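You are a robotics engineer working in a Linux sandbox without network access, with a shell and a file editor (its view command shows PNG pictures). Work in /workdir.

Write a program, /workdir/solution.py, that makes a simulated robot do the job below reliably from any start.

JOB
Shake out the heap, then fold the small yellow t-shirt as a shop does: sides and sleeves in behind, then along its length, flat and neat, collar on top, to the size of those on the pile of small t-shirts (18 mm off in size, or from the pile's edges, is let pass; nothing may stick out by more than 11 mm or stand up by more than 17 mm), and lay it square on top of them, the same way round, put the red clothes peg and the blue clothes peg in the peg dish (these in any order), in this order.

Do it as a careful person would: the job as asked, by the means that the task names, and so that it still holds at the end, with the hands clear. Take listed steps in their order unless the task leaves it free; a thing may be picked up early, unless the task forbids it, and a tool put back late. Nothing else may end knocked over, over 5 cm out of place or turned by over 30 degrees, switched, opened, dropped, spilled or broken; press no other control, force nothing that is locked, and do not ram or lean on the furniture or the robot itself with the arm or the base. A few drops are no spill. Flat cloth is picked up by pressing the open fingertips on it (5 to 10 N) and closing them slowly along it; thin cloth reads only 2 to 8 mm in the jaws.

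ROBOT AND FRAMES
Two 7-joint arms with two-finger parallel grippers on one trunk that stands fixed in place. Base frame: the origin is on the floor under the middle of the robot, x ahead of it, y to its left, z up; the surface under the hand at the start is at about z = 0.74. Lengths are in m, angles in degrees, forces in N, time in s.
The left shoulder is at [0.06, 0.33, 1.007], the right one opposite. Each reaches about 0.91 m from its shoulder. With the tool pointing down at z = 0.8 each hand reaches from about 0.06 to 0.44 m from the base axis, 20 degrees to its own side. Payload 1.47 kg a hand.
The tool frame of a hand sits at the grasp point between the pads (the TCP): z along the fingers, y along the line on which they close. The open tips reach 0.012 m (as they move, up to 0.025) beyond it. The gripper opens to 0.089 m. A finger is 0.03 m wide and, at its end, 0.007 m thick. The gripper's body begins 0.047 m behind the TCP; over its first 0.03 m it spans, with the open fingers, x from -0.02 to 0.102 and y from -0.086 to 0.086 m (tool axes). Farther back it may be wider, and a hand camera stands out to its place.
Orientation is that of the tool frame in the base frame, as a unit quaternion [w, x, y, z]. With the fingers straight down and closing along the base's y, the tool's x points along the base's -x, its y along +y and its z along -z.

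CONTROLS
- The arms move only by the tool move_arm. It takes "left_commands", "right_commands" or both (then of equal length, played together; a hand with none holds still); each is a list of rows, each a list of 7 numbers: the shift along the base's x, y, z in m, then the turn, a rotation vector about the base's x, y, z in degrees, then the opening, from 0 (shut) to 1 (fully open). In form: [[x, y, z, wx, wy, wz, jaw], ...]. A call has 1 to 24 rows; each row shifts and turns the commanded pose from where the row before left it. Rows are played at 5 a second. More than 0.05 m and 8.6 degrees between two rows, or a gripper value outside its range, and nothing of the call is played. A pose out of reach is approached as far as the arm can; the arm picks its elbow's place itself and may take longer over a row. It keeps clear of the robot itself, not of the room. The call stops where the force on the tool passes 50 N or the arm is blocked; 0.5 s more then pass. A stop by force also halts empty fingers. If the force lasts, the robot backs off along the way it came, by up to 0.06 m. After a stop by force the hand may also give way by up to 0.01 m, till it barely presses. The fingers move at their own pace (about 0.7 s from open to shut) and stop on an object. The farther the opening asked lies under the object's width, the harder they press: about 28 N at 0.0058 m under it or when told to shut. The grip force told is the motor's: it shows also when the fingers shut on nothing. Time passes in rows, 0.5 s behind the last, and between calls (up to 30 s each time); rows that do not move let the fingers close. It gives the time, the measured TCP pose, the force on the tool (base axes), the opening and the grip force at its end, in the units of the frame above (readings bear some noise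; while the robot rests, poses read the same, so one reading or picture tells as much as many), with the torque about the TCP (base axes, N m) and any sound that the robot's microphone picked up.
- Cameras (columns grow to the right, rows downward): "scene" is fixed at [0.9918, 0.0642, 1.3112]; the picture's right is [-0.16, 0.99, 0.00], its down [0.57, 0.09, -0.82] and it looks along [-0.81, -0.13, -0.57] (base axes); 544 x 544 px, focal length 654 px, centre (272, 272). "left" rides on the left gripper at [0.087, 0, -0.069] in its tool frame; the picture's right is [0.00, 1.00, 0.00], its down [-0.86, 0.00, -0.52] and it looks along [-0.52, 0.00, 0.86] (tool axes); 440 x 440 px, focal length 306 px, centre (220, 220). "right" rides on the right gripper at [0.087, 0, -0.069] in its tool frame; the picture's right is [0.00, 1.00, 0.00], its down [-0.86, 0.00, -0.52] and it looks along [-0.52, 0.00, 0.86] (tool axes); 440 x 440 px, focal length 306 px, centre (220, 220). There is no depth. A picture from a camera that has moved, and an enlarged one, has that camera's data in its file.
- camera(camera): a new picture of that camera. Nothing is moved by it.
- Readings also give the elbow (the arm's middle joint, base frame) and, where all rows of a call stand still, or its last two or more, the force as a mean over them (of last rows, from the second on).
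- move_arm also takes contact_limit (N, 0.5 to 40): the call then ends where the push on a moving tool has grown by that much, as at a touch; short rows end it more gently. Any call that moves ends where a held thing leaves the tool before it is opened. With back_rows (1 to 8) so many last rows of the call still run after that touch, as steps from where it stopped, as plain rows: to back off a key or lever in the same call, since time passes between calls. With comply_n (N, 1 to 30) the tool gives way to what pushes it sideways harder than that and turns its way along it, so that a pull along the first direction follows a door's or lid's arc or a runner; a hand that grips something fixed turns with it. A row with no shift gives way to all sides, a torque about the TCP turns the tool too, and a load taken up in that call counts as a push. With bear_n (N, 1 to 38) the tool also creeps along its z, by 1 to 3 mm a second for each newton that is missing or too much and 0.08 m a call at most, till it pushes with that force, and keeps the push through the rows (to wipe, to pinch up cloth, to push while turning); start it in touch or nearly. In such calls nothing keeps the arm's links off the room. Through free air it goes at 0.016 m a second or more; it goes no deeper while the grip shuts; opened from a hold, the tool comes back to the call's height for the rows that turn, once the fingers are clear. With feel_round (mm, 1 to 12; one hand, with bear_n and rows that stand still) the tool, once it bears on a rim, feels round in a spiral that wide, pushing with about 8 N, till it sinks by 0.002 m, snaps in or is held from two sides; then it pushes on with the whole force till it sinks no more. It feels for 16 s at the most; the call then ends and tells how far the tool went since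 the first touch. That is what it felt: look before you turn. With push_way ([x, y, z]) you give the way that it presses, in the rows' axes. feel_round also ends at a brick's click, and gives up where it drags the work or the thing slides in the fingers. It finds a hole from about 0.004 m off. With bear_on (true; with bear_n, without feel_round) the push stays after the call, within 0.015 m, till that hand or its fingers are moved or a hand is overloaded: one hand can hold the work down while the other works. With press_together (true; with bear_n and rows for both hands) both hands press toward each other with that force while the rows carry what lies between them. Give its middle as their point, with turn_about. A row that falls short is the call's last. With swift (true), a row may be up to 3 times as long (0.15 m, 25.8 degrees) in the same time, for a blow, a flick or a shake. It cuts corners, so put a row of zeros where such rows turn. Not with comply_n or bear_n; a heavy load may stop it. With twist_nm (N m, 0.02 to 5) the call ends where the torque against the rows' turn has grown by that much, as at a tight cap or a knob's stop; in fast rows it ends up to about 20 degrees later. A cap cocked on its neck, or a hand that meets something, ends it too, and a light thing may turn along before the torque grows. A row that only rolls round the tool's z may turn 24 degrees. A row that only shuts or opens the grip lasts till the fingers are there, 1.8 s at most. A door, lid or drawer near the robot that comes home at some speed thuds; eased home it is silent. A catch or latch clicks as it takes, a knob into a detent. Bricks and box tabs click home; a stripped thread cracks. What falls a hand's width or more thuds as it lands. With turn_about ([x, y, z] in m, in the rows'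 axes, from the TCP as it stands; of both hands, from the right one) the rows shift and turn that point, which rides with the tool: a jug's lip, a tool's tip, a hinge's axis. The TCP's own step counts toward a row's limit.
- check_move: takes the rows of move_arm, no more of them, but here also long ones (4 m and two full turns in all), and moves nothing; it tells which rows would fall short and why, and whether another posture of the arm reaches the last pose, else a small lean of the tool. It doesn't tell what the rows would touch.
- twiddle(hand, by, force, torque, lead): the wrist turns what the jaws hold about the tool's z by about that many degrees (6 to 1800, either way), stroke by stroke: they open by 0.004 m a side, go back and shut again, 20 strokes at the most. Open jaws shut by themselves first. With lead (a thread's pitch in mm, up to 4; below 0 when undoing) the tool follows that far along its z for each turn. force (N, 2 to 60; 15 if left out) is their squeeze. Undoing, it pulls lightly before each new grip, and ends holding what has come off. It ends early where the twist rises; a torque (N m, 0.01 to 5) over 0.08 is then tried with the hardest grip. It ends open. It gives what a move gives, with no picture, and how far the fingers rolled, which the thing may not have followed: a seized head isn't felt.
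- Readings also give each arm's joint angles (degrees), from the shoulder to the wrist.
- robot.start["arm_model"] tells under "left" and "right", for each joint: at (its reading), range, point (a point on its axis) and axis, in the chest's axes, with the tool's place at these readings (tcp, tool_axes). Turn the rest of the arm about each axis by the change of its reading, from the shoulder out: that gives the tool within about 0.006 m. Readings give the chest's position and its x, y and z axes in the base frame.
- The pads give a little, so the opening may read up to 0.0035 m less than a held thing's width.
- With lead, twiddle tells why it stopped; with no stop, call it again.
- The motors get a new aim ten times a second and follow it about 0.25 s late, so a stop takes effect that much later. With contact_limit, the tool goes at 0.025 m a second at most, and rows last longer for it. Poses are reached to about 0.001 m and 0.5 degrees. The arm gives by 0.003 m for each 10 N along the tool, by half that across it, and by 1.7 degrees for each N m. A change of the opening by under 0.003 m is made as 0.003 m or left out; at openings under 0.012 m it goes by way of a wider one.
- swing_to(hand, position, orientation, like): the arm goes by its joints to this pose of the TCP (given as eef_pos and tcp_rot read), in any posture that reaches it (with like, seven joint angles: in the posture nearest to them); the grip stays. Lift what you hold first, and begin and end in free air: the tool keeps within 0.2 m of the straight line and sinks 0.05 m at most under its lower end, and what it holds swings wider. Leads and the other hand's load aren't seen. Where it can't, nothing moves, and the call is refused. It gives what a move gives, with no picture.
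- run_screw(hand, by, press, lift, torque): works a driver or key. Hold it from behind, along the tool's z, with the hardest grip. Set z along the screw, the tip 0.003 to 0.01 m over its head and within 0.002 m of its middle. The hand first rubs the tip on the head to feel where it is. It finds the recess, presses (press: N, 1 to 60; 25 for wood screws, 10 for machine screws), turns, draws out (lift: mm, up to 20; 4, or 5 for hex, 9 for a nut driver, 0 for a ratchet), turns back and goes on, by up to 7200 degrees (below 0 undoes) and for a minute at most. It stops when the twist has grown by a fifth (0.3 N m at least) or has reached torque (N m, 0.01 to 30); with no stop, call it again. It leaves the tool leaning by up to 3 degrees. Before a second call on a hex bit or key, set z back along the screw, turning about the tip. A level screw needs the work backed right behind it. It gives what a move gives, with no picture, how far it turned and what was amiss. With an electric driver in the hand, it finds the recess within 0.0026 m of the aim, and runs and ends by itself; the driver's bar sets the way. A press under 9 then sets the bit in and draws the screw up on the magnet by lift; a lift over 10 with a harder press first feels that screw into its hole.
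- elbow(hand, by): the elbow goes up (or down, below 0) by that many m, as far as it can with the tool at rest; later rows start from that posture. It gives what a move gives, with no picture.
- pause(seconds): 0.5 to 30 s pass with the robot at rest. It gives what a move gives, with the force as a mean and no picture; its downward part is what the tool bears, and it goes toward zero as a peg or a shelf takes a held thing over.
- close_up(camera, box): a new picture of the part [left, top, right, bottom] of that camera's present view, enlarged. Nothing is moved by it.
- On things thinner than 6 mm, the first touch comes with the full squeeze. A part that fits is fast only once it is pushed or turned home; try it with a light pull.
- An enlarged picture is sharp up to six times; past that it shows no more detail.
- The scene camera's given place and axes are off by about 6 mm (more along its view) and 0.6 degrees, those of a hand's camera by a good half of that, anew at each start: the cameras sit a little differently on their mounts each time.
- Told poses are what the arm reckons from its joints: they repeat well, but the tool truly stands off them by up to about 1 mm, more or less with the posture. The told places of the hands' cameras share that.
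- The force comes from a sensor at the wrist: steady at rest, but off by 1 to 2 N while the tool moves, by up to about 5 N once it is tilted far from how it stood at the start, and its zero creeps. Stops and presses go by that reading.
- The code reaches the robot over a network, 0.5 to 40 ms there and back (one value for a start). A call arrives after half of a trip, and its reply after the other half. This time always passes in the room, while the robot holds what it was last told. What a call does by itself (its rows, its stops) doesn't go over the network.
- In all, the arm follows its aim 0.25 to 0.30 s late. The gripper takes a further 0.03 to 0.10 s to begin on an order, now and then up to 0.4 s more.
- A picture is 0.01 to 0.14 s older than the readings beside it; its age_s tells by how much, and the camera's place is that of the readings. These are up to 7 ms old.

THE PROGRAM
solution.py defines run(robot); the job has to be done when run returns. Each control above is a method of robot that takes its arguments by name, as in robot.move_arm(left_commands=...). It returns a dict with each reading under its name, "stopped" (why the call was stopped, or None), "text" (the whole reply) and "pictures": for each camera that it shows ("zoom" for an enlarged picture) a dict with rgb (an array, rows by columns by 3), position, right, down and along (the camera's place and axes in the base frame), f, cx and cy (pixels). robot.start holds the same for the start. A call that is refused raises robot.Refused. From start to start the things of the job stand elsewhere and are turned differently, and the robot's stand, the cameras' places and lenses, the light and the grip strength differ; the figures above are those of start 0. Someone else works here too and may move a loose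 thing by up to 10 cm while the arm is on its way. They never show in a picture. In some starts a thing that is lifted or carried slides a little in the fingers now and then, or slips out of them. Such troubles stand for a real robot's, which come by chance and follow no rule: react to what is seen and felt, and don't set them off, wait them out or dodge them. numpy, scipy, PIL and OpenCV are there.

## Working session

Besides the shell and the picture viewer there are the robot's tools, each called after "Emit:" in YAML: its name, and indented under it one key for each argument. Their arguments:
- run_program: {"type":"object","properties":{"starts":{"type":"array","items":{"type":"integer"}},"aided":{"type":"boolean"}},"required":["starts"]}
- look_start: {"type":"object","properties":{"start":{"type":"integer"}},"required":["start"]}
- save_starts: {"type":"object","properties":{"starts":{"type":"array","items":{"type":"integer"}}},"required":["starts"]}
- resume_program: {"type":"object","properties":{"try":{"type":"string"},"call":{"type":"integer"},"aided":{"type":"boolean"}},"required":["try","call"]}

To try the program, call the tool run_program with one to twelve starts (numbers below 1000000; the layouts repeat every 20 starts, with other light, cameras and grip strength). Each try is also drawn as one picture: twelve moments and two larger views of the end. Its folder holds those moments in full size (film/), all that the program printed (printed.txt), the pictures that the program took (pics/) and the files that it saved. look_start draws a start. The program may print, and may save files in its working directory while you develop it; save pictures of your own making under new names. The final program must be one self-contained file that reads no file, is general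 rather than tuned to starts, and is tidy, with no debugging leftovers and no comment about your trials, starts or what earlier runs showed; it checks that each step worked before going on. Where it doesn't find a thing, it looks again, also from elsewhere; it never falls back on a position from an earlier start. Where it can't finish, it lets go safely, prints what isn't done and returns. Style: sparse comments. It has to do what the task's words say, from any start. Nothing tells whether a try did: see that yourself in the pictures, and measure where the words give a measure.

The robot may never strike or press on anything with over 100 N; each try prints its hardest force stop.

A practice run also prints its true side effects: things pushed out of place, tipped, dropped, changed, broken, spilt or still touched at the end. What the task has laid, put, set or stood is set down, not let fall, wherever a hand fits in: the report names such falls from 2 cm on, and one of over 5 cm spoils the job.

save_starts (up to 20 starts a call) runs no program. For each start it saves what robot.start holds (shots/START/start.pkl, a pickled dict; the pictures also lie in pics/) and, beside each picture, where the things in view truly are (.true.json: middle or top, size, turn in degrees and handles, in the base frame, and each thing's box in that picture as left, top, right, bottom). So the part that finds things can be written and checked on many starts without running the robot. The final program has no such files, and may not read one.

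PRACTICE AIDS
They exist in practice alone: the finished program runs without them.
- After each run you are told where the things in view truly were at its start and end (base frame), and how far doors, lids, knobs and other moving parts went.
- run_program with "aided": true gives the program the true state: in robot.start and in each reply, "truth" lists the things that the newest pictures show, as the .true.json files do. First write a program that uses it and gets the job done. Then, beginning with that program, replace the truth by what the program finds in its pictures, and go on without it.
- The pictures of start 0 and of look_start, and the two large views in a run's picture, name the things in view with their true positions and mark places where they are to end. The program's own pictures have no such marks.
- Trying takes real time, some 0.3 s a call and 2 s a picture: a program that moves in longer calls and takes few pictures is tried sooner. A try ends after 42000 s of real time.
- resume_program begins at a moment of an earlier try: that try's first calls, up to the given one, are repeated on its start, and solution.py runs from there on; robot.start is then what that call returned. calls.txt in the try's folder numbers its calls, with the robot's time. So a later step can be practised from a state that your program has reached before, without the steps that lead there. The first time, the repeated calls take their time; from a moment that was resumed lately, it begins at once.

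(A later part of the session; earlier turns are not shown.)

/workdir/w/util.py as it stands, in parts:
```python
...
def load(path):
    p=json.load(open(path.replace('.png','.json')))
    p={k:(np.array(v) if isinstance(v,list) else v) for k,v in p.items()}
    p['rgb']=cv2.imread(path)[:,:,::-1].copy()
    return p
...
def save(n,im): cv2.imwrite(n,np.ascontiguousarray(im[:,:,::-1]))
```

```bash
cd /workdir; python3 w/rowsview.py 006 0,1,5,2 330 "lambda i,l: l[2]=='right' and l[4] in ('home',) or l[4]=='tail' and l[2]=='left'"; python3 - <<'E'
import json
for t in json.load(open('/workdir/shots/0/pics/000_scene.true.json'))['things']: print(t)
E
cat runs/006_start1/log.txt | cut -c1-420 | head -80
```

```text
{'name': 'small yellow t-shirt', 'centre': [0.487, -0.196, 0.776], 'corners': [[0.601, -0.257, 0.742], [0.463, -0.101, 0.747], [0.379, -0.127, 0.75], [0.506, -0.309, 0.749]], 'top_z': 0.872, 'own_corners': [[0.404, -0.187, 0.742], [0.495, -0.17, 0.742], [0.505, -0.297, 0.741], [0.43, -0.122, 0.741]], 'lies_open': 0.17, 'neck': [0.583, -0.26, 0.742], 'box': [20, 307, 216, 472]}
{'name': 'red clothes peg', 'centre': [0.326, 0.133, 0.745], 'size': [0.074, 0.018, 0.011], 'yaw': -81.0, 'tilt': 0, 'foot_top_z': [0.74, 0.751], 'box': [375, 331, 433, 346]}
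{'name': 'peg dish', 'top': [0.506, 0.143, 0.744], 'size': [0.074, 0.104], 'yaw': -83.0}
{'name': 'blue clothes peg', 'centre': [0.399, 0.149, 0.745], 'size': [0.074, 0.018, 0.011], 'yaw': -88.0, 'tilt': 0, 'foot_top_z': [0.74, 0.751], 'box': [387, 368, 449, 387]}
{'name': 'peg dish', 'centre': [0.506, 0.143, 0.754], 'size': [0.085, 0.115, 0.028], 'yaw': -83.0, 'tilt': 0, 'foot_top_z': [0.74, 0.768], 'box': [372, 394, 466, 493]}
{'name': 'small linen hamper', 'centre': [0.757, 0.176, 0.785], 'size': [0.165, 0.215, 0.09], 'yaw': -62.0, 'tilt': 0, 'foot_top_z': [0.74, 0.83], 'box': [359, 504, 526, 544]}
D1 90
#1 [3.5s/11] swing r:[ 0.46  -0.314  1.25 ] F[ 0.1 -0.1 -0.4] w0.0887 J[  2 -36   1 116  -1  65   3] E[-0.07 -0.33  1.27] 
#2 [6.2s/20] swing l:[0.45 0.1  1.15] F[-0.3  0.1  0.5] w0.0887 J[-19 -45  35 135  52  48 -42] E[-0.1   0.25  1.24] 
#3 look right
   truth {'centre': [0.543, -0.314, 0.776], 'top_z': 0.872, 'own_corners': [[0.626, -0.323, 0.742], [0.534, -0.34, 0.742], [0.525, -0.213, 0.741], [0.6, -0.388, 0.741]], 'lies_open': 0.17, 'neck': [0.447, -0.251, 0.742]}
#4 look left
   truth {'centre': [0.543, -0.314, 0.776], 'top_z': 0.872, 'own_corners': [[0.626, -0.323, 0.742], [0.534, -0.34, 0.742], [0.525, -0.213, 0.741], [0.6, -0.388, 0.741]], 'lies_open': 0.17, 'neck': [0.447, -0.251, 0.742]}
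#5 [7.8s/28] over r:[ 0.511 -0.219  0.836] F[0.3 0.1 1.1] w0.0447 J[-11  11  25 128  -7  42  91] E[ 0.17 -0.33  1.28] 
#6 [8.9s/81] down r:[ 0.512 -0.22   0.766] F[-0.5  0.   1.9] w0.0447 J[ -8  21  21 129 -15  32  96] E[ 0.21 -0.33  1.26] 
#7 [11.6s/256] close r:[ 0.513 -0.22   0.767] F[-1.3 -0.6  6.2] w0.0061 J[ -8  21  21 130 -14  32  95] E[ 0.21 -0.33  1.26] 
#8 [12.5s/311] raise r:[ 0.512 -0.22   0.803] F[ 0.   0.  -0.2] w0.0061 J[-10  15  23 129 -10  37  92] E[ 0.18 -0.33  1.28] 
#9 look right
   truth {'centre': [0.543, -0.313, 0.776], 'top_z': 0.847, 'own_corners': [[0.626, -0.323, 0.742], [0.535, -0.339, 0.741], [0.512, -0.22, 0.773], [0.6, -0.388, 0.741]], 'lies_open': 0.17, 'neck': [0.446, -0.25, 0.742]}
#10 [14.6s/424] lift r:[ 0.475 -0.304  1.377] F[-0.2 -0.1 -0.8] w0.0052 J[ -8  -2  11  52   0 109   0] E[ 0.1  -0.33  1.3 ] 
#11 [17.1s/531] shake r:[ 0.474 -0.304  1.378] F[-0.2  0.  -0.3] w0.0052 J[-10  -2  13  52   0 109   0] E[ 0.1  -0.33  1.3 ] 
#12 [20.5s/676] tail r:[ 0.685 -0.48   0.929] F[0.  0.1 1.3] w0.0052 J[-17  36   5  72  -3  71 -16] E[ 0.27 -0.39  1.21] 
#13 look left
   truth {'centre': [0.569, -0.364, 0.782], 'top_z': 0.932, 'own_corners': [[0.378, -0.237, 0.752], [0.619, -0.392, 0.743], [0.684, -0.479, 0.899], [0.482, -0.196, 0.741]], 'lies_open': 0.3, 'neck': [0.666, -0.38, 0.748]}
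#14 look scene
   truth {'centre': [0.57, -0.364, 0.782], 'top_z': 0.932, 'own_corners': [[0.378, -0.237, 0.752], [0.619, -0.392, 0.742], [0.684, -0.479, 0.899], [0.482, -0.196, 0.741]], 'lies_open': 0.3, 'neck': [0.666, -0.38, 0.748]}
#15 [22.2s/763] over l:[ 0.39  -0.246  0.835] F[-0.1  0.1 -0.2] w0.04 J[-89 -60 124  68  48  74   0] E[0.1  0.06 1.13] 
#16 [23.4s/818] down l:[ 0.39  -0.246  0.767] F[0.2 0.  0.7] w0.04 J[-89 -66 127  70  52  68  -2] E[0.1  0.05 1.1 ] 
#17 [35.3s/1391] close l:[ 0.39  -0.246  0.767] F[ 0.1 -0.6  2.7] w0.0049 J[-89 -66 127  70  52  68  -2] E[0.1  0.05 1.1 ] 
#18 [36.2s/1432] raise l:[ 0.39  -0.246  0.806] F[ 0.1 -0.1  0.2] w0.0049 J[-88 -63 125  70  50  71  -1] E[0.1  0.05 1.11] 
#19 [39.1s/1566] both l:[ 0.289 -0.285  1.145] F[ 0.4 -0.2  0. ] w0.0049 J[-75 -40 111  57  43  86  14] E[0.06 0.12 1.22] r:[ 0.622 -0.559  1.147] F[-0.6  0.4 -0.1] w0.0052 J[-24  23   2  59  -1  89 -25] E[ 0.21 -0.39  1.26] 
#20 [40.6s/1634] stretch l:[ 0.279 -0.278  1.148] F[ 1.  -0.5 -0.2] w0.0049 J[-71 -38 109  61  42  85  14] E[0.04 0.13 1.23] r:[ 0.627 -0.565  1.147] F[-1.2  0.7 -0.5] w0.0052 J[-24  21   2  63  -1  83 -26] E[ 0.2  -0.39  1.26] 
#21 [42.9s/1744] shake l:[ 0.278 -0.278  1.148] F[ 1.  -0.6 -0.3] w0.0049 J[-71 -37 110  61  41  84  14] E[0.04 0.13 1.23] r:[ 0.627 -0.566  1.147] F[-1.   0.7 -0.5] w0.0052 J[-24  21   2  63  -1  83 -26] E[ 0.2  -0.39  1.26] 
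#22 look scene
   truth {'centre': [0.492, -0.435, 1.024], 'top_z': 1.155, 'own_corners': [[0.268, -0.272, 1.129], [0.453, -0.406, 0.932], [0.631, -0.566, 1.117], [0.406, -0.349, 0.805]], 'lies_open': 0.15, 'neck': [0.627, -0.485, 0.907]}
#23 [45.8s/1892] lay l:[ 0.422 -0.115  0.774] F[-0.1 -0.2  0.5] w0.0049 J[-83 -52 123 100  52  58 -19] E[0.08 0.08 1.16] r:[ 0.767 -0.393  0.777] F[-1.9 -0.2  6.9] w0.0052 J[-8 57  5 64 -6 53 -6] E[ 0.33 -0.36  1.12] 
#24 [47.9s/1982] release l:[ 0.423 -0.115  0.842] F[0.2 0.  0.1] w0.0307 J[-80 -47 117  98  46  64 -16] E[0.07 0.09 1.19] r:[ 0.765 -0.393  0.841] F[-0.2 -0.3  0.1] w0.0313 J[-8 52  6 62 -5 61 -6] E[ 0.32 -0.36  1.15] 
#25 [50.4s/2006] home l:[0.45 0.1  1.15] F[-0.1  0.2  0.6] w0.0887 J[-19 -45  35 135  52  48 -42] E[-0.1   0.24  1.24] r:[ 0.462 -0.314  1.25 ] F[-0.3  0.  -0.3] w0.0884 J[-10 -36   8 116   6  64  -3] E[-0.07 -0.3   1.27] 
#26 look right
   truth {'centre': [0.58, -0.329, 0.75], 'top_z': 0.783, 'own_corners': [[0.414, -0.098, 0.749], [0.48, -0.381, 0.761], [0.786, -0.342, 0.752], [0.406, -0.359, 0.741]], 'lies_open': 0.49, 'neck': [0.631, -0.476, 0.742]}
#27 [51.9s/2012] over r:[ 0.491 -0.366  0.836] F[ 0.   0.4 -0.1] w0.0397 J[  2   5  -6 135   1  41 -62] E[ 0.14 -0.33  1.3 ] 
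#28 [53.0s/2045] down r:[ 0.491 -0.367  0.768] F[-2.4 -0.8  8.3] w0.04 J[  1  14  -6 137   3  29 -64] E[ 0.18 -0.33  1.28] 
#29 [60.3s/2367] close r:[ 0.491 -0.366  0.769] F[0.  0.4 5.6] w0.0041 J[  1  14  -6 137   3  28 -64] E[ 0.18 -0.33  1.28] 
#30 [61.8s/2419] raise r:[ 0.489 -0.366  0.807] F[-0.1  0.   0.1] w0.0035 J[  1   8  -6 137   2  35 -63] E[ 0.15 -0.33  1.29] 
#31 [64.5s/2507] flap r:[ 0.693 -0.054  0.774] F[-0.1 -0.5  0.4] w0.0035 J[ 22  56   3  66  -3  56 -31] E[ 0.31 -0.23  1.13] 
#32 [66.6s/2566] release r:[ 0.693 -0.055  0.841] F[-0.2 -0.1 -0.2] w0.0307 J[ 21  50   4  64  -3  63 -32] E[ 0.3  -0.23  1.15] 
#33 [69.1s/2576] home r:[ 0.461 -0.313  1.251] F[-0.3 -0.1  0. ] w0.0887 J[  7 -35  -2 116  -5  65   6] E[-0.07 -0.35  1.28] 
#34 look right
   truth {'centre': [0.604, -0.269, 0.747], 'top_z': 0.774, 'own_corners': [[0.399, -0.054, 0.742], [0.689, -0.05, 0.773], [0.805, -0.304, 0.748], [0.41, -0.356, 0.742]], 'lies_open': 0.82, 'neck': [0.639, -0.472, 0.742]}
#35 [71.7s/2585] over l:[ 0.668 -0.07   0.839] F[-0.4  0.   0.7] w0.0397 J[-113  -78  108   49   44   72   64] E[0.22 0.08 1.05] r:[ 0.419 -0.346  0.837] F[-0.1  0.   0. ] w0.0397 J[ 19  -9 -22 150  -5  38 -46] E[ 0.07 -0.35  1.3 ] 
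#36 [72.8s/2611] down l:[ 0.668 -0.07   0.77 ] F[ 0.2 -0.2  3.5] w0.04 J[-113  -84  110   51   47   66   66] E[0.22 0.08 1.02] r:[ 0.42  -0.344  0.767] F[-1.4 -0.4  4.7] w0.0397 J[ 20   4 -22 152   4  24 -53] E[ 0.13 -0.32  1.3 ] 
#37 [75.5s/2746] close l:[ 0.669 -0.07   0.77 ] F[-0.8  0.6  4.4] w0.0032 J[-113  -84  110   51   47   65   66] E[0.22 0.08 1.02] r:[ 0.422 -0.344  0.768] F[ 0.4 -0.2  6.2] w0.0064 J[ 20   4 -22 152   5  24 -54] E[ 0.13 -0.32  1.29] 
#38 [77.2s/2819] raise l:[ 0.669 -0.07   0.808] F[-0.6 -0.1  0.4] w0.0032 J[-112  -80  109   51   46   68   64] E[0.22 0.08 1.04] r:[ 0.42  -0.344  0.805] F[-0.1 -0.1 -0.3] w0.0064 J[ 20  -3 -23 151  -2  32 -49] E[ 0.1  -0.34  1.3 ] 
#39 [79.3s/2894] both l:[ 0.685 -0.047  0.797] F[-0.9 -1.1  0.2] w0.0032 J[-119  -71  121   62   62   63   46] E[0.24 0.1  1.08] r:[ 0.406 -0.36   0.798] F[ 0.8  1.2 -0.5] w0.0064 J[ 19  -4 -24 154  -4  30 -50] E[ 0.09 -0.34  1.3 ] 
#40 [80.8s/2935] lay l:[ 0.685 -0.049  0.774] F[-0.7 -0.6  0.7] w0.0032 J[-120  -73  122   61   64   62   45] E[0.24 0.1  1.07] r:[ 0.409 -0.357  0.774] F[0.3 0.9 0.5] w0.0064 J[ 20   2 -24 154   2  25 -53] E[ 0.12 -0.33  1.3 ] 
#41 [82.9s/2965] release l:[ 0.685 -0.049  0.841] F[ 0.  -0.1  0.4] w0.0313 J[-120  -68  119   60   61   68   47] E[0.24 0.11 1.09] r:[ 0.408 -0.356  0.841] F[-0.1  0.1  0.2] w0.0313 J[ 18 -12 -23 152  -7  39 -47] E[ 0.06 -0.35  1.3 ] 
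#42 [85.2s/2972] home l:[0.451 0.099 1.151] F[-0.3  0.3  0.6] w0.0887 J[-20 -45  36 135  54  48 -43] E[-0.1   0.24  1.24] r:[ 0.461 -0.315  1.25 ] F[-0.2  0.1 -0.5] w0.0887 J[  8 -36  -3 116  -5  65   6] E[-0.07 -0.35  1.28] 
#43 look right
   truth {'centre': [0.597, -0.26, 0.748], 'top_z': 0.782, 'own_corners': [[0.428, -0.06, 0.742], [0.703, -0.012, 0.772], [0.805, -0.296, 0.748], [0.394, -0.356, 0.754]], 'lies_open': 0.76, 'neck': [0.625, -0.454, 0.742]}
#44 look left
   truth {'centre': [0.597, -0.26, 0.748], 'top_z': 0.782, 'own_corners': [[0.428, -0.06, 0.742], [0.703, -0.012, 0.772], [0.805, -0.296, 0.748], [0.394, -0.356, 0.754]], 'lies_open': 0.76, 'neck': [0.625, -0.454, 0.742]}
#45 look scene
   truth {'centre': [0.597, -0.26, 0.748], 'top_z': 0.782, 'own_corners': [[0.428, -0.06, 0.742], [0.703, -0.012, 0.772], [0.805, -0.296, 0.748], [0.394, -0.356, 0.754]], 'lies_open': 0.76, 'neck': [0.625, -0.454, 0.742]}
```

View /workdir/w/a.png

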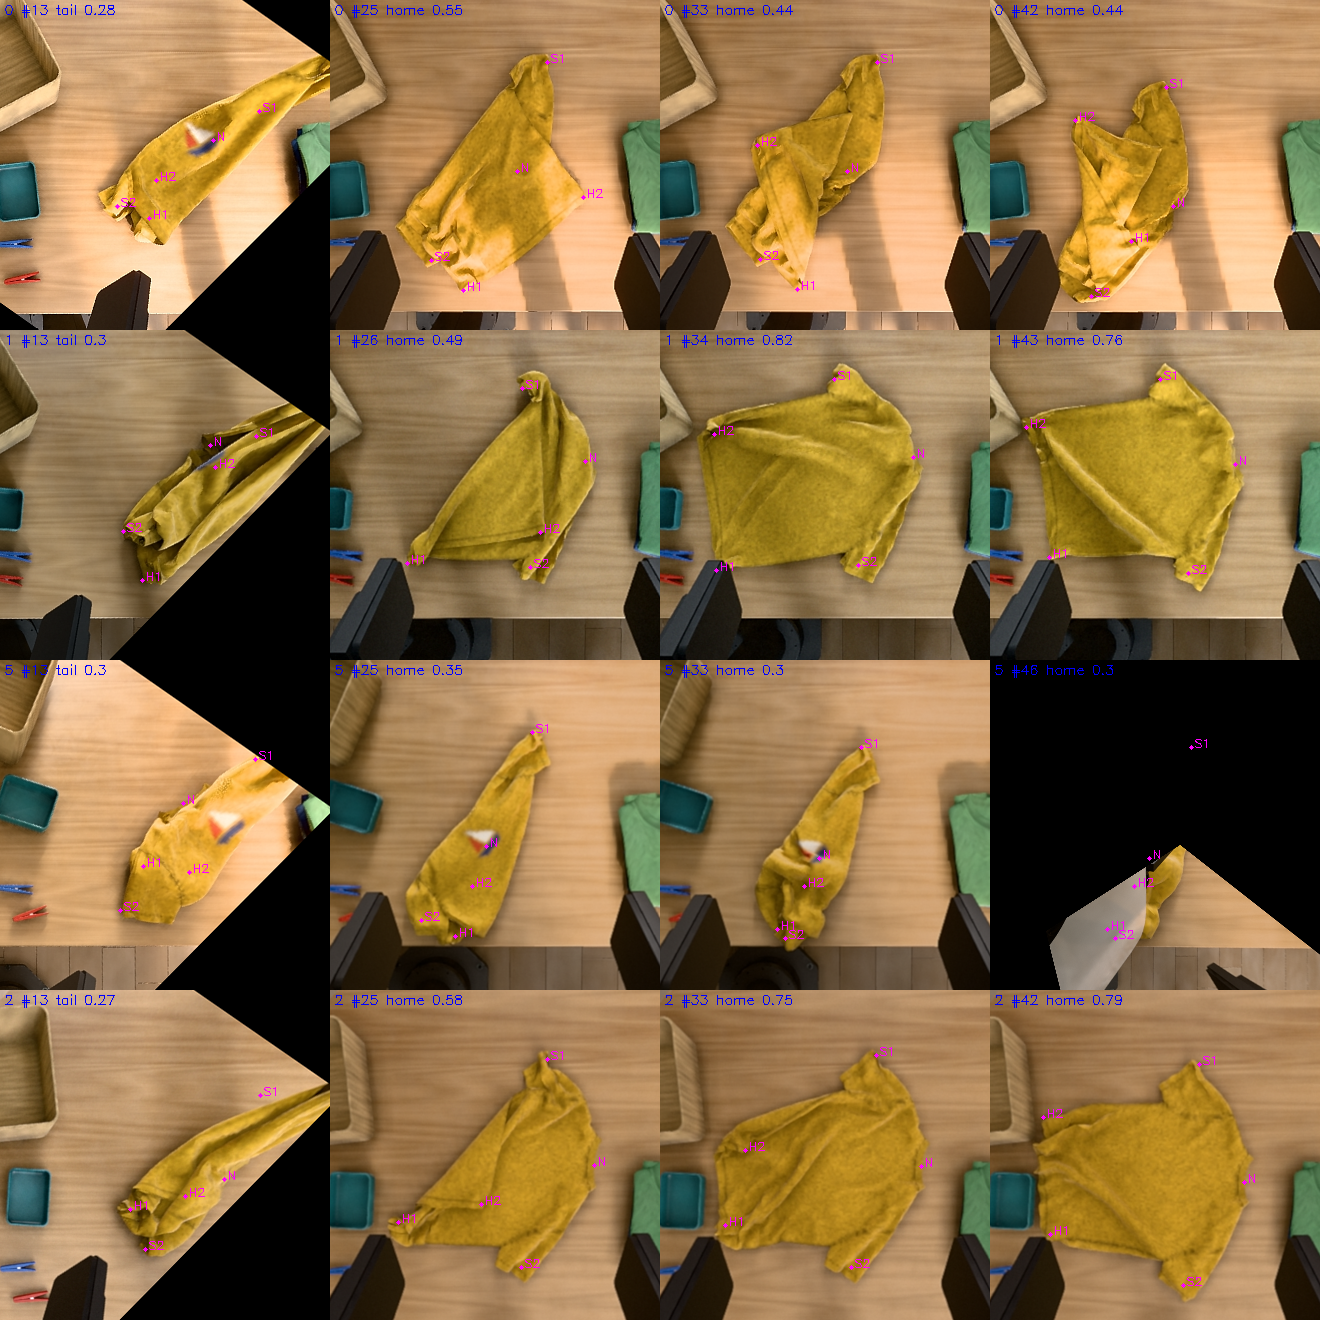

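```bash
cd /workdir; cat w/e3.py | head -60; python3 - <<'E'
import json,glob,numpy as np
for s in range(20):
    T={}
    for f in glob.glob(f'/workdir/shots/{s}/pics/*.true.json'):
        for t in json.load(open(f))['things']:
            if 'centre' in t: T[t['name']]=t
    print(s,' | '.join(f"{k.split()[-2][:4]+k.split()[-1][:4]} {t['centre'][0]:.2f},{t['centre'][1]:.2f}"+(f",{t['yaw']:.0f}" if 'yaw' in t else '') for k,t in sorted(T.items()) if 'lead' not in k))
E
ls runs/006_start1 runs/006_start1/film; sed -n 1,12p runs/006_start1/calls.txt | cut -c1-200
```

```text
VAR = {0.3613: ('S', 0), 0.3702: ('S', 90), 0.3523: ('S', 0), 0.471: ('S', 90), 0.4376: ('N', 0), 0.3558: ('N', 90)}
def run(robot):
    b = Bot(robot)
    what, turn = VAR[b.r['right_eef_pos'][0]]
    say(what, turn)
    t = b.shirt(); c = np.array(t['centre'][:2])
    yc = c[1] + 0.03; x0 = c[0] - 0.25
    pr = np.array([x0 + 0.15, yc - 0.05, 1.25]); pl = np.array([x0 + 0.2, 0.12, 1.15])
    b.swing('right', pr, ori(0, 35), [10, 10, 0, 80, 0, 100, 0])
    b.swing('left', pl, ori(-30, 35), [30, 10, 0, 80, 0, 100, 0])
    b.look('right'); b.look('left')
    q = np.array(t['own_corners'][2][:2] if what == 'S' else t['neck'][:2])
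    if what == 'S':
        n = np.array(t['neck'][:2]); q = q + 0.015 * unit(n - q)
    out = ang(q - c)
    head = azim('right', q); head += wrap(out + turn - head, 180)
    b.pinch({'right': (q, head)})
    b.look('scene')
    top = np.array([x0 + 0.22, yc - 0.05, 1.42])
    b.move(tag='lift', right=[(b.pos('right') + [0, 0, 0.1],)])
    b.fast(tag='lift', right=[(top, auto('right', top))])
    z = [0] * 7
    b.rows({'right': [[0, 0, -0.13, 0, 0, 0, 0], z, [0, 0, 0.13, 0, 0, 0, 0], z] * 2}, 'shake', swift=True)
    b.look('left'); b.look('scene')
    t = b.shirt(); oc = np.array(t['own_corners']); k = int(np.argmin(oc[:, 2])); L = top[2] - oc[k, 2]
    say('hang', L, k)
    tail = np.array([x0 + 0.12, yc + 0.14]); d = way(-50)
    a = P(tail, Z + L - 0.01); e = P(tail + 0.36 * d, Z + L - 0.33)
    b.move(tag='tail', right=[(a, auto('right', a)), (e, auto('right', e))])
    b.look('left'); b.look('scene')
    t = b.shirt(); q = np.array(t['own_corners'][k][:2]); u = unit(b.pos('right')[:2] - q)
    head = azim('left', q); head += wrap(ang(u) + turn - head, 180)
    b.pinch({'left': (q + 0.015 * u, head)})
    b.look('left')
    b.move(tag='lift', left=[(b.pos('left') + [0, 0, 0.1],)])
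    mid = np.array([x0 + 0.24, yc - 0.10]); d = way(-45); span = L - 0.07
    def both(m, z, sp): 
        l, r = P(m - d * sp / 2, z), P(m + d * sp / 2, z)
        return (l, auto('left', l)), (r, auto('right', r))
    l, r = both(mid, 1.2, span)
    b.move(tag='both', left=l, right=r)
    for i in range(4):
        span += 0.015
        l, r = both(mid, 1.2, span)
        b.move(tag='stretch', left=l, right=r)
        if (np.array(b.r['left_force']) - b.r['right_force'])[:2] @ d > 4: break
    b.look('scene'); b.look('left')
    n = way(50)
    w = [both(mid, 1.03, span), both(mid + 0.18 * n, 0.80, span)]
    b.move(tag='lay', left=[x[0] for x in w], right=[x[1] for x in w])
    b.grip(HANDS, 0.6, 1)
    b.fast(tag='up', left=[(b.pos('left') + [0, 0, 0.1],), (pl, ori(-30, 35), 1)], right=[(b.pos('right') + [0, 0, 0.1],), (pr, ori(0, 35), 1)])
    b.look('right'); b.look('scene')
    b.r = robot.pause(seconds=2); b.log('pause')
    b.r = robot.pause(seconds=2); b.log('pause')
0 clotpeg 0.40,0.15,-88 | pegdish 0.51,0.14,-83 | clotpeg 0.33,0.13,-81 | linehamp 0.76,0.18,-62 | yellt-sh 0.49,-0.20
1 clotpeg 0.44,0.04,-97 | pegdish 0.53,0.08,175 | clotpeg 0.39,0.06,-100 | yellt-sh 0.54,-0.31
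2 clotpeg 0.33,0.05,-86 | pegdish 0.47,0.03,-93 | clotpeg 0.26,0.02,-83 | bluet-sh 0.42,-0.65,-102 | greet-sh 0.42,-0.64,-100 | linehamp 0.70,0.08,-84 | yellt-sh 0.44,-0.30
3 clotpeg 0.49,0.02,-105 | pegdish 0.62,0.01,-65 | clotpeg 0.41,0.01,-105 | yellt-sh 0.59,-0.31
4 clotpeg 0.48,0.09,-82 | pegdish 0.62,0.11,-81 | clotpeg 0.43,0.08,-69 | bluet-sh 0.61,-0.61,-81 | greet-sh 0.61,-0.61,-79 | yellt-sh 0.59,-0.26
5 clotpeg 0.52,0.04,-94 | clotpeg 0.47,0.00,-74 | yellt-sh 0.64,-0.31
6 clotpeg 0.54,0.06,-78 | pegdish 0.64,0.06,-107 | clotpeg 0.48,0.01,-107 | yellt-sh 0.64,-0.31
7 clotpeg 0.38,0.03,-77 | pegdish 0.53,0.07,-171 | clotpeg 0.33,0.02,-88 | linehamp 0.73,0.12,-103 | yellt-sh 0.49,-0.30
8 clotpeg 0.38,0.10,-92 | pegdish 0.49,0.05,-77 | clotpeg 0.34,0.10,-96 | linehamp 0.73,0.14,-100 | yellt-sh 0.49,-0.26
9 clotpeg 0.54,0.03,-95 | pegdish 0.64,0.00,-5 | clotpeg 0.48,0.03,-93 | yellt-sh 0.64,-0.30
10 clotpeg 0.43,0.13,-95 | pegdish 0.53,0.12,-103 | clotpeg 0.36,0.11,-95 | yellt-sh 0.54,-0.21
11 clotpeg 0.52,0.03,-71 | pegdish 0.63,0.03,-127 | clotpeg 0.46,0.01,-99 | yellt-sh 0.64,-0.31
12 clotpeg 0.53,0.10,-90 | pegdish 0.63,0.05,-71 | clotpeg 0.48,0.10,-91 | yellt-sh 0.64,-0.25
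13 clotpeg 0.35,0.04,-92 | pegdish 0.45,0.04,-105 | clotpeg 0.26,0.06,-111 | linehamp 0.70,0.07,-77 | yellt-sh 0.44,-0.31
14 clotpeg 0.37,0.15,-88 | pegdish 0.46,0.21,91 | clotpeg 0.33,0.12,-76 | linehamp 0.74,0.19,-117 | yellt-sh 0.49,-0.21
15 clotpeg 0.48,0.01,-92 | pegdish 0.57,0.09,-153 | clotpeg 0.43,0.03,-80 | linehamp 0.77,0.09,-89 | yellt-sh 0.59,-0.31
16 clotpeg 0.52,0.04,-90 | pegdish 0.63,0.04,-64 | clotpeg 0.48,0.01,-85 | yellt-sh 0.64,-0.30
17 clotpeg 0.32,0.12,-93 | pegdish 0.49,0.14,-115 | clotpeg 0.29,0.11,-90 | linehamp 0.70,0.15,-71 | yellt-sh 0.44,-0.20
18 clotpeg 0.44,0.04,-85 | pegdish 0.54,0.04,-91 | clotpeg 0.38,0.01,-69 | yellt-sh 0.54,-0.30
19 clotpeg 0.39,0.06,-95 | pegdish 0.50,0.05,-75 | clotpeg 0.31,0.09,-56 | yellt-sh 0.49,-0.25
runs/006_start1:
calls.txt
film
film.png
log.txt
pics
printed.txt
solution.py

runs/006_start1/film:
00_0s.png
01_6s.png
02_17s.png
03_20s.png
04_41s.png
05_43s.png
06_53s.png
07_60s.png
08_72s.png
09_77s.png
10_85s.png
11_85s.png
1 3.5 s swing_to
2 6.2 s swing_to
3 6.2 s camera
4 6.2 s camera
5 7.8 s move_arm
6 8.9 s move_arm
7 11.6 s move_arm
8 12.5 s move_arm
9 12.5 s camera
10 14.6 s move_arm
11 17.1 s move_arm
12 20.5 s move_arm
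```

```bash
cd /workdir; python3 w/rowsview.py 005 0,1,10,14,4,8 260 "lambda i,l: i>=2 and l[2]!='scene'"; python3 -c "
import cv2; print(cv2.imread('/workdir/w/a.png').shape)"
```

```text
(1560, 1300, 3)
```

View /workdir/w/a.png

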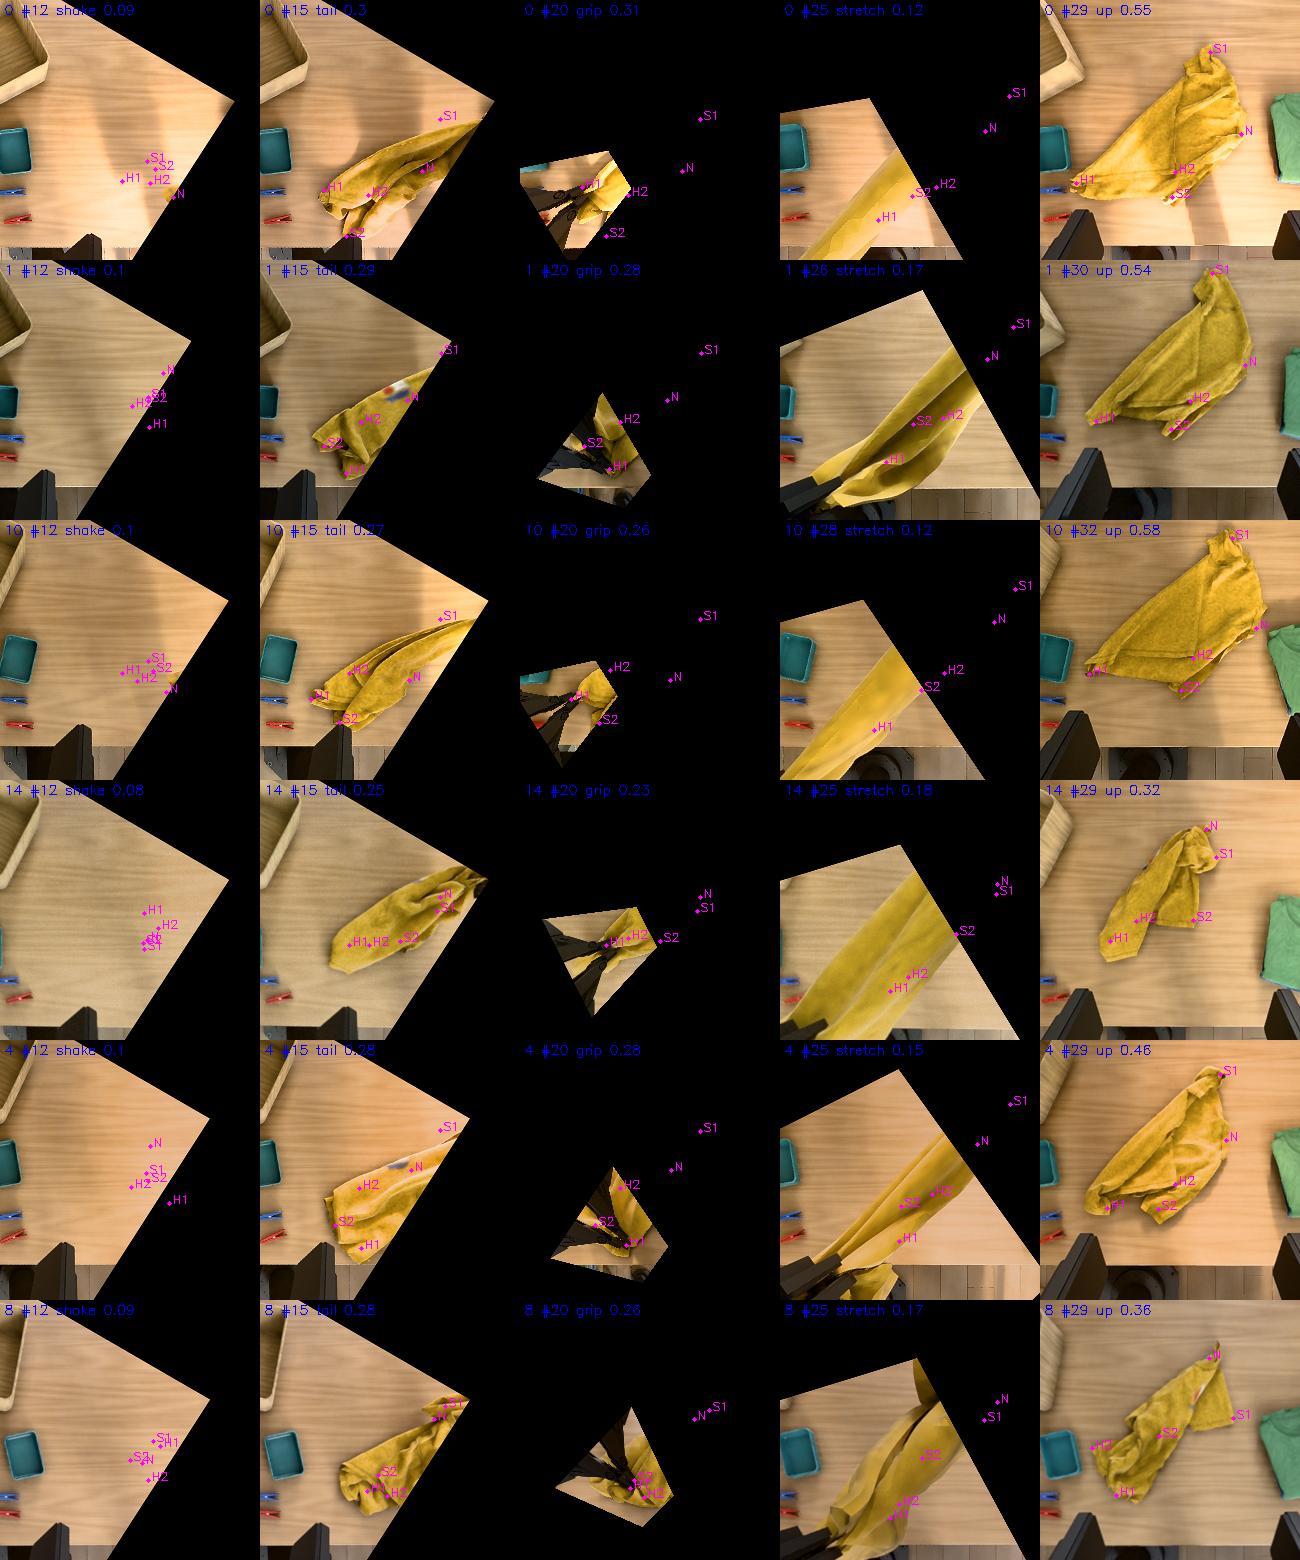

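```bash
cd /workdir; python3 w/rowsview.py 006 12,7,10,14,17 300 "lambda i,l: i>=2 and l[2]!='scene' and l[4]!='raise' and not (l[2]=='left' and l[4]=='home')"; python3 -c "
import cv2; print(cv2.imread('/workdir/w/a.png').shape)"
```

```text
(1500, 900, 3)
```

View /workdir/w/a.png

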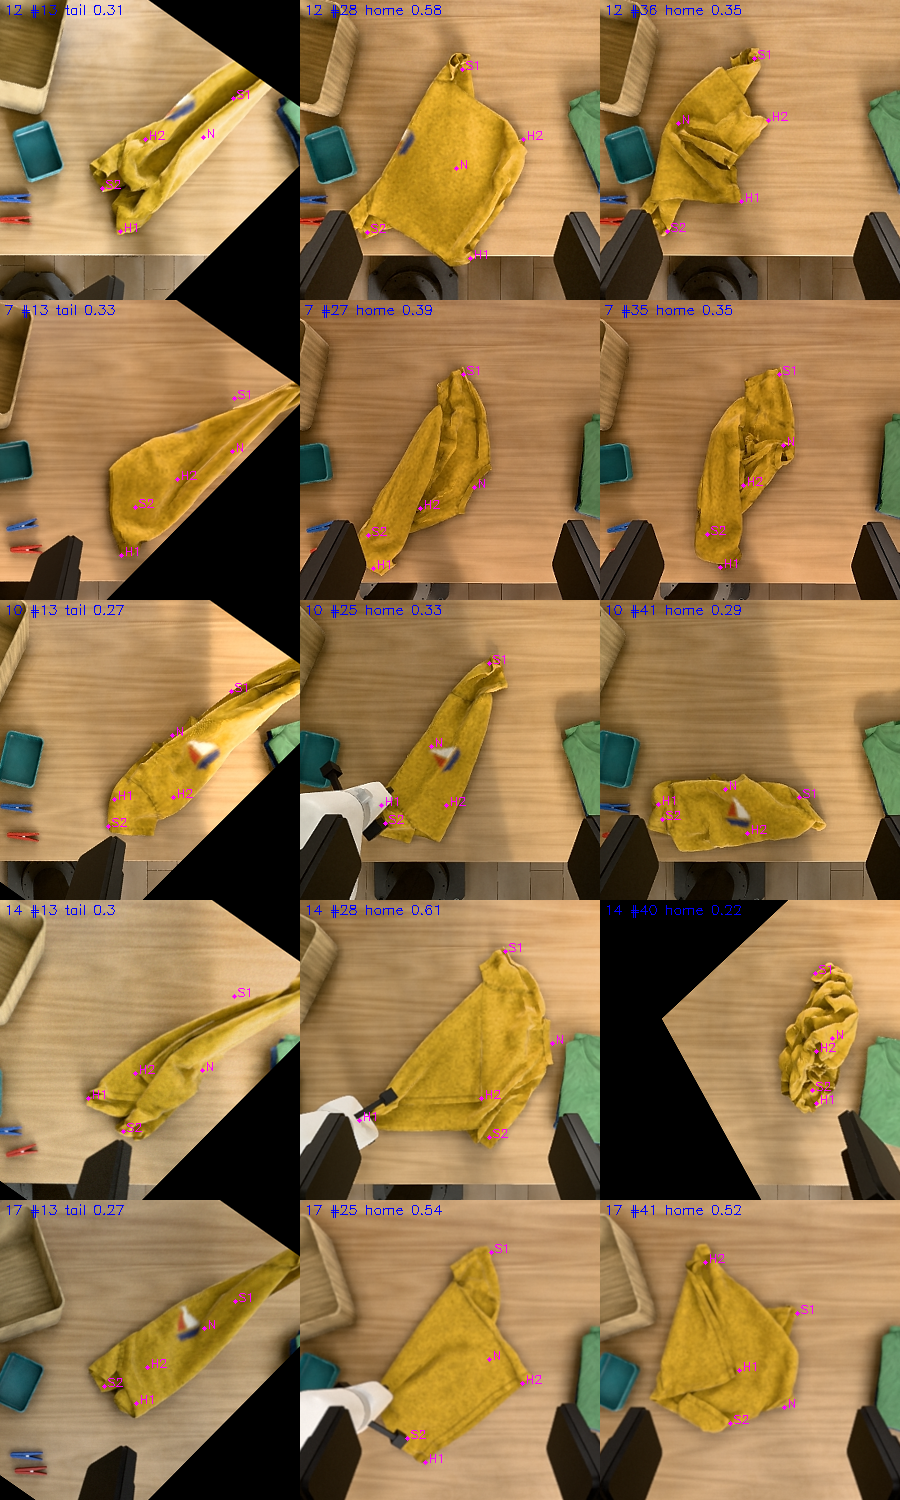

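```bash
cd /workdir; cat > w/seg0.py <<'E'
import sys; sys.path.insert(0,'/workdir/w')
from util import *
fs=[f'runs/006_start{s}/pics/' for s in (0,1,2,4,5,7,8,10,12,14,17,19)]
out=[]
for d in fs:
    f=sorted(glob.glob(d+'*_right.png'))[3]
    p=load(f); im=cv2.GaussianBlur(p['rgb'],(0,0),0.8).astype('f4')+4
    R,G,B=im[...,0],im[...,1],im[...,2]
    y=(G-B)/(G+B); r=(R-G)/(R+G)
    v=np.clip((y-r*1.0)*300,0,255).astype('u1')
    a=cv2.applyColorMap(v,cv2.COLORMAP_JET)[:,:,::-1]
    out.append(cv2.resize(np.hstack([p['rgb'],a]),(520,260),interpolation=cv2.INTER_AREA))
    print(d,np.median(y).round(2),np.median(r).round(2),np.percentile(y,95).round(2))
save('w/a.png',np.vstack([np.hstack(out[i:i+3]) for i in range(0,12,3)]))
E
python3 w/seg0.py
```

```text
runs/006_start0/pics/ 0.19 0.14 0.64
runs/006_start1/pics/ 0.15 0.09 0.59
runs/006_start2/pics/ 0.19 0.13 0.63
runs/006_start4/pics/ 0.21 0.14 0.55
runs/006_start5/pics/ 0.18 0.12 0.58
runs/006_start7/pics/ 0.21 0.15 0.65
runs/006_start8/pics/ 0.13 0.09 0.48
runs/006_start10/pics/ 0.22 0.12 0.64
runs/006_start12/pics/ 0.2 0.13 0.64
runs/006_start14/pics/ 0.19 0.11 0.6
runs/006_start17/pics/ 0.17 0.11 0.58
runs/006_start19/pics/ 0.23 0.12 0.62
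```

View /workdir/w/a.png

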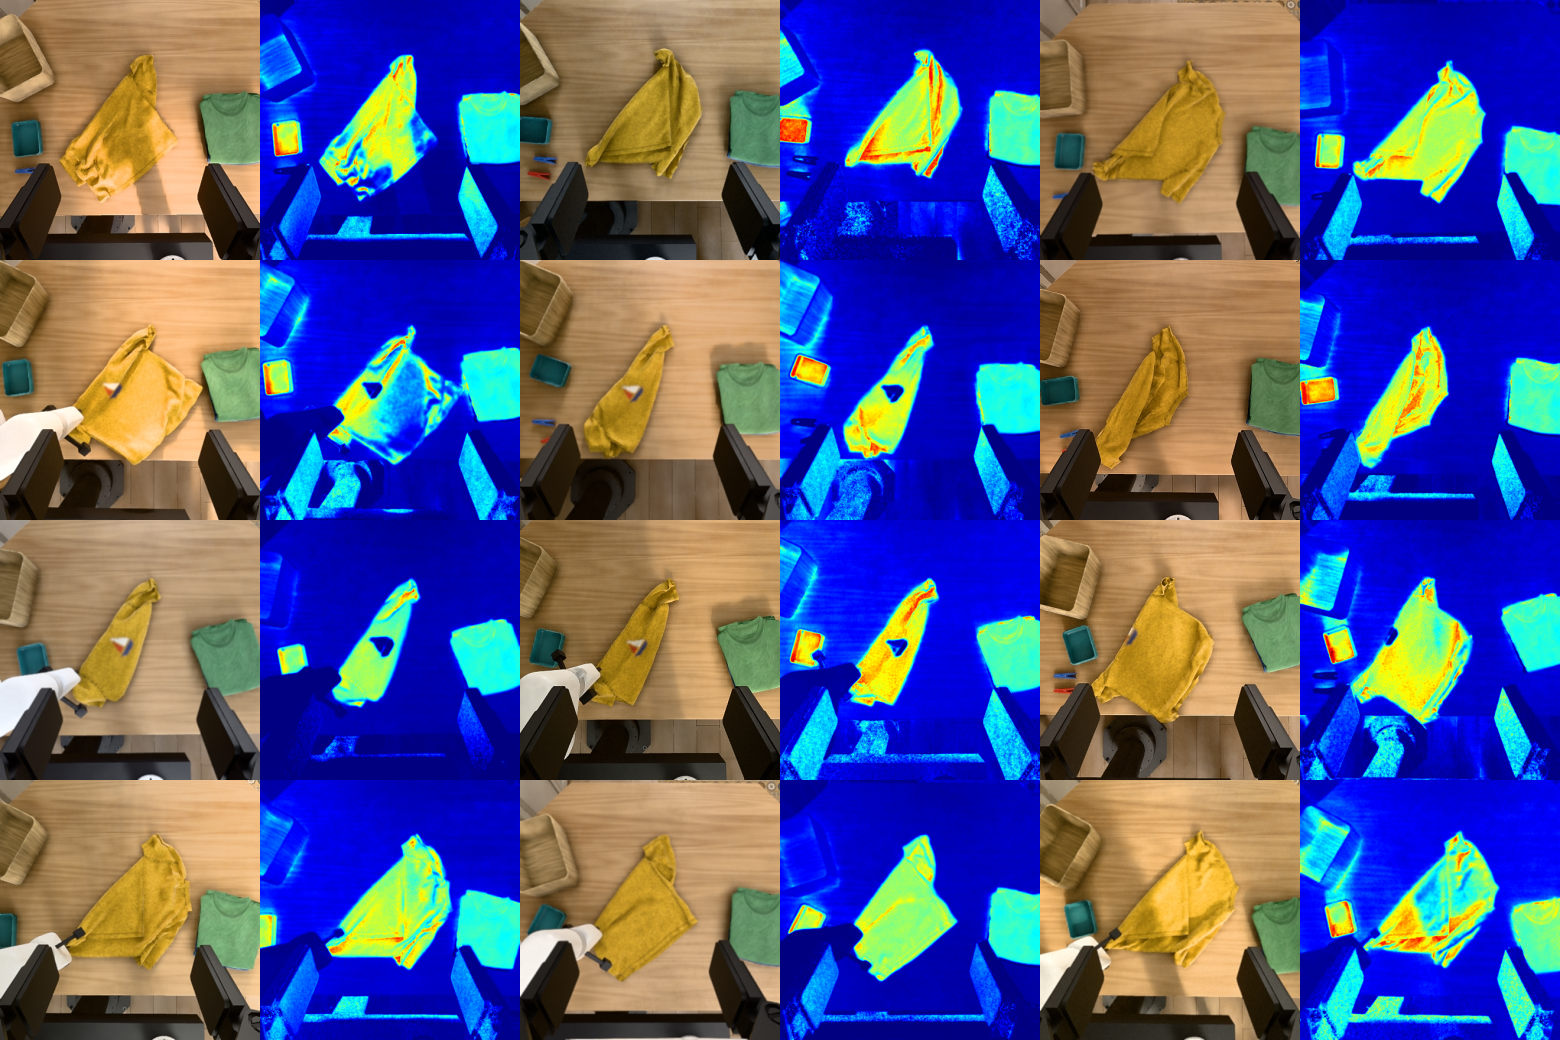

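```bash
cd /workdir; cat > w/seg0.py <<'E'
import sys; sys.path.insert(0,'/workdir/w')
from util import *
fs=[f'runs/006_start{s}/pics/' for s in (0,1,4,8,12,19)]
out=[]
for d in fs:
    f=sorted(glob.glob(d+'*_right.png'))[3]
    p=load(f); im=cv2.GaussianBlur(p['rgb'].astype('f4'),(0,0),0.8)
    R,G,B=im[...,0],im[...,1],im[...,2]
    h=(G-B)/np.maximum(R-B,8)
    a=cv2.applyColorMap(np.clip((h-0.3)/0.7*255,0,255).astype('u1'),cv2.COLORMAP_JET)[:,:,::-1]
    sc=np.full((440,440,3),255,'u1'); sc2=sc.copy()
    m=(slice(20,330),slice(0,330))
    for hh,g,b,c in zip(h[m].ravel()[::3],G[m].ravel()[::3],B[m].ravel()[::3],p['rgb'][m].reshape(-1,3)[::3]):
        sc[int(np.clip(439-hh*400,0,439)),int(g*1.7)]=c*0.8
        sc2[int(439-b*1.7),int(g*1.7)]=c*0.8
    out.append(cv2.resize(np.hstack([p['rgb'],a,sc,sc2]),(1040,260),interpolation=cv2.INTER_AREA))
save('w/a.png',np.vstack(out))
E
python3 w/seg0.py
```

```text
(no output)
```

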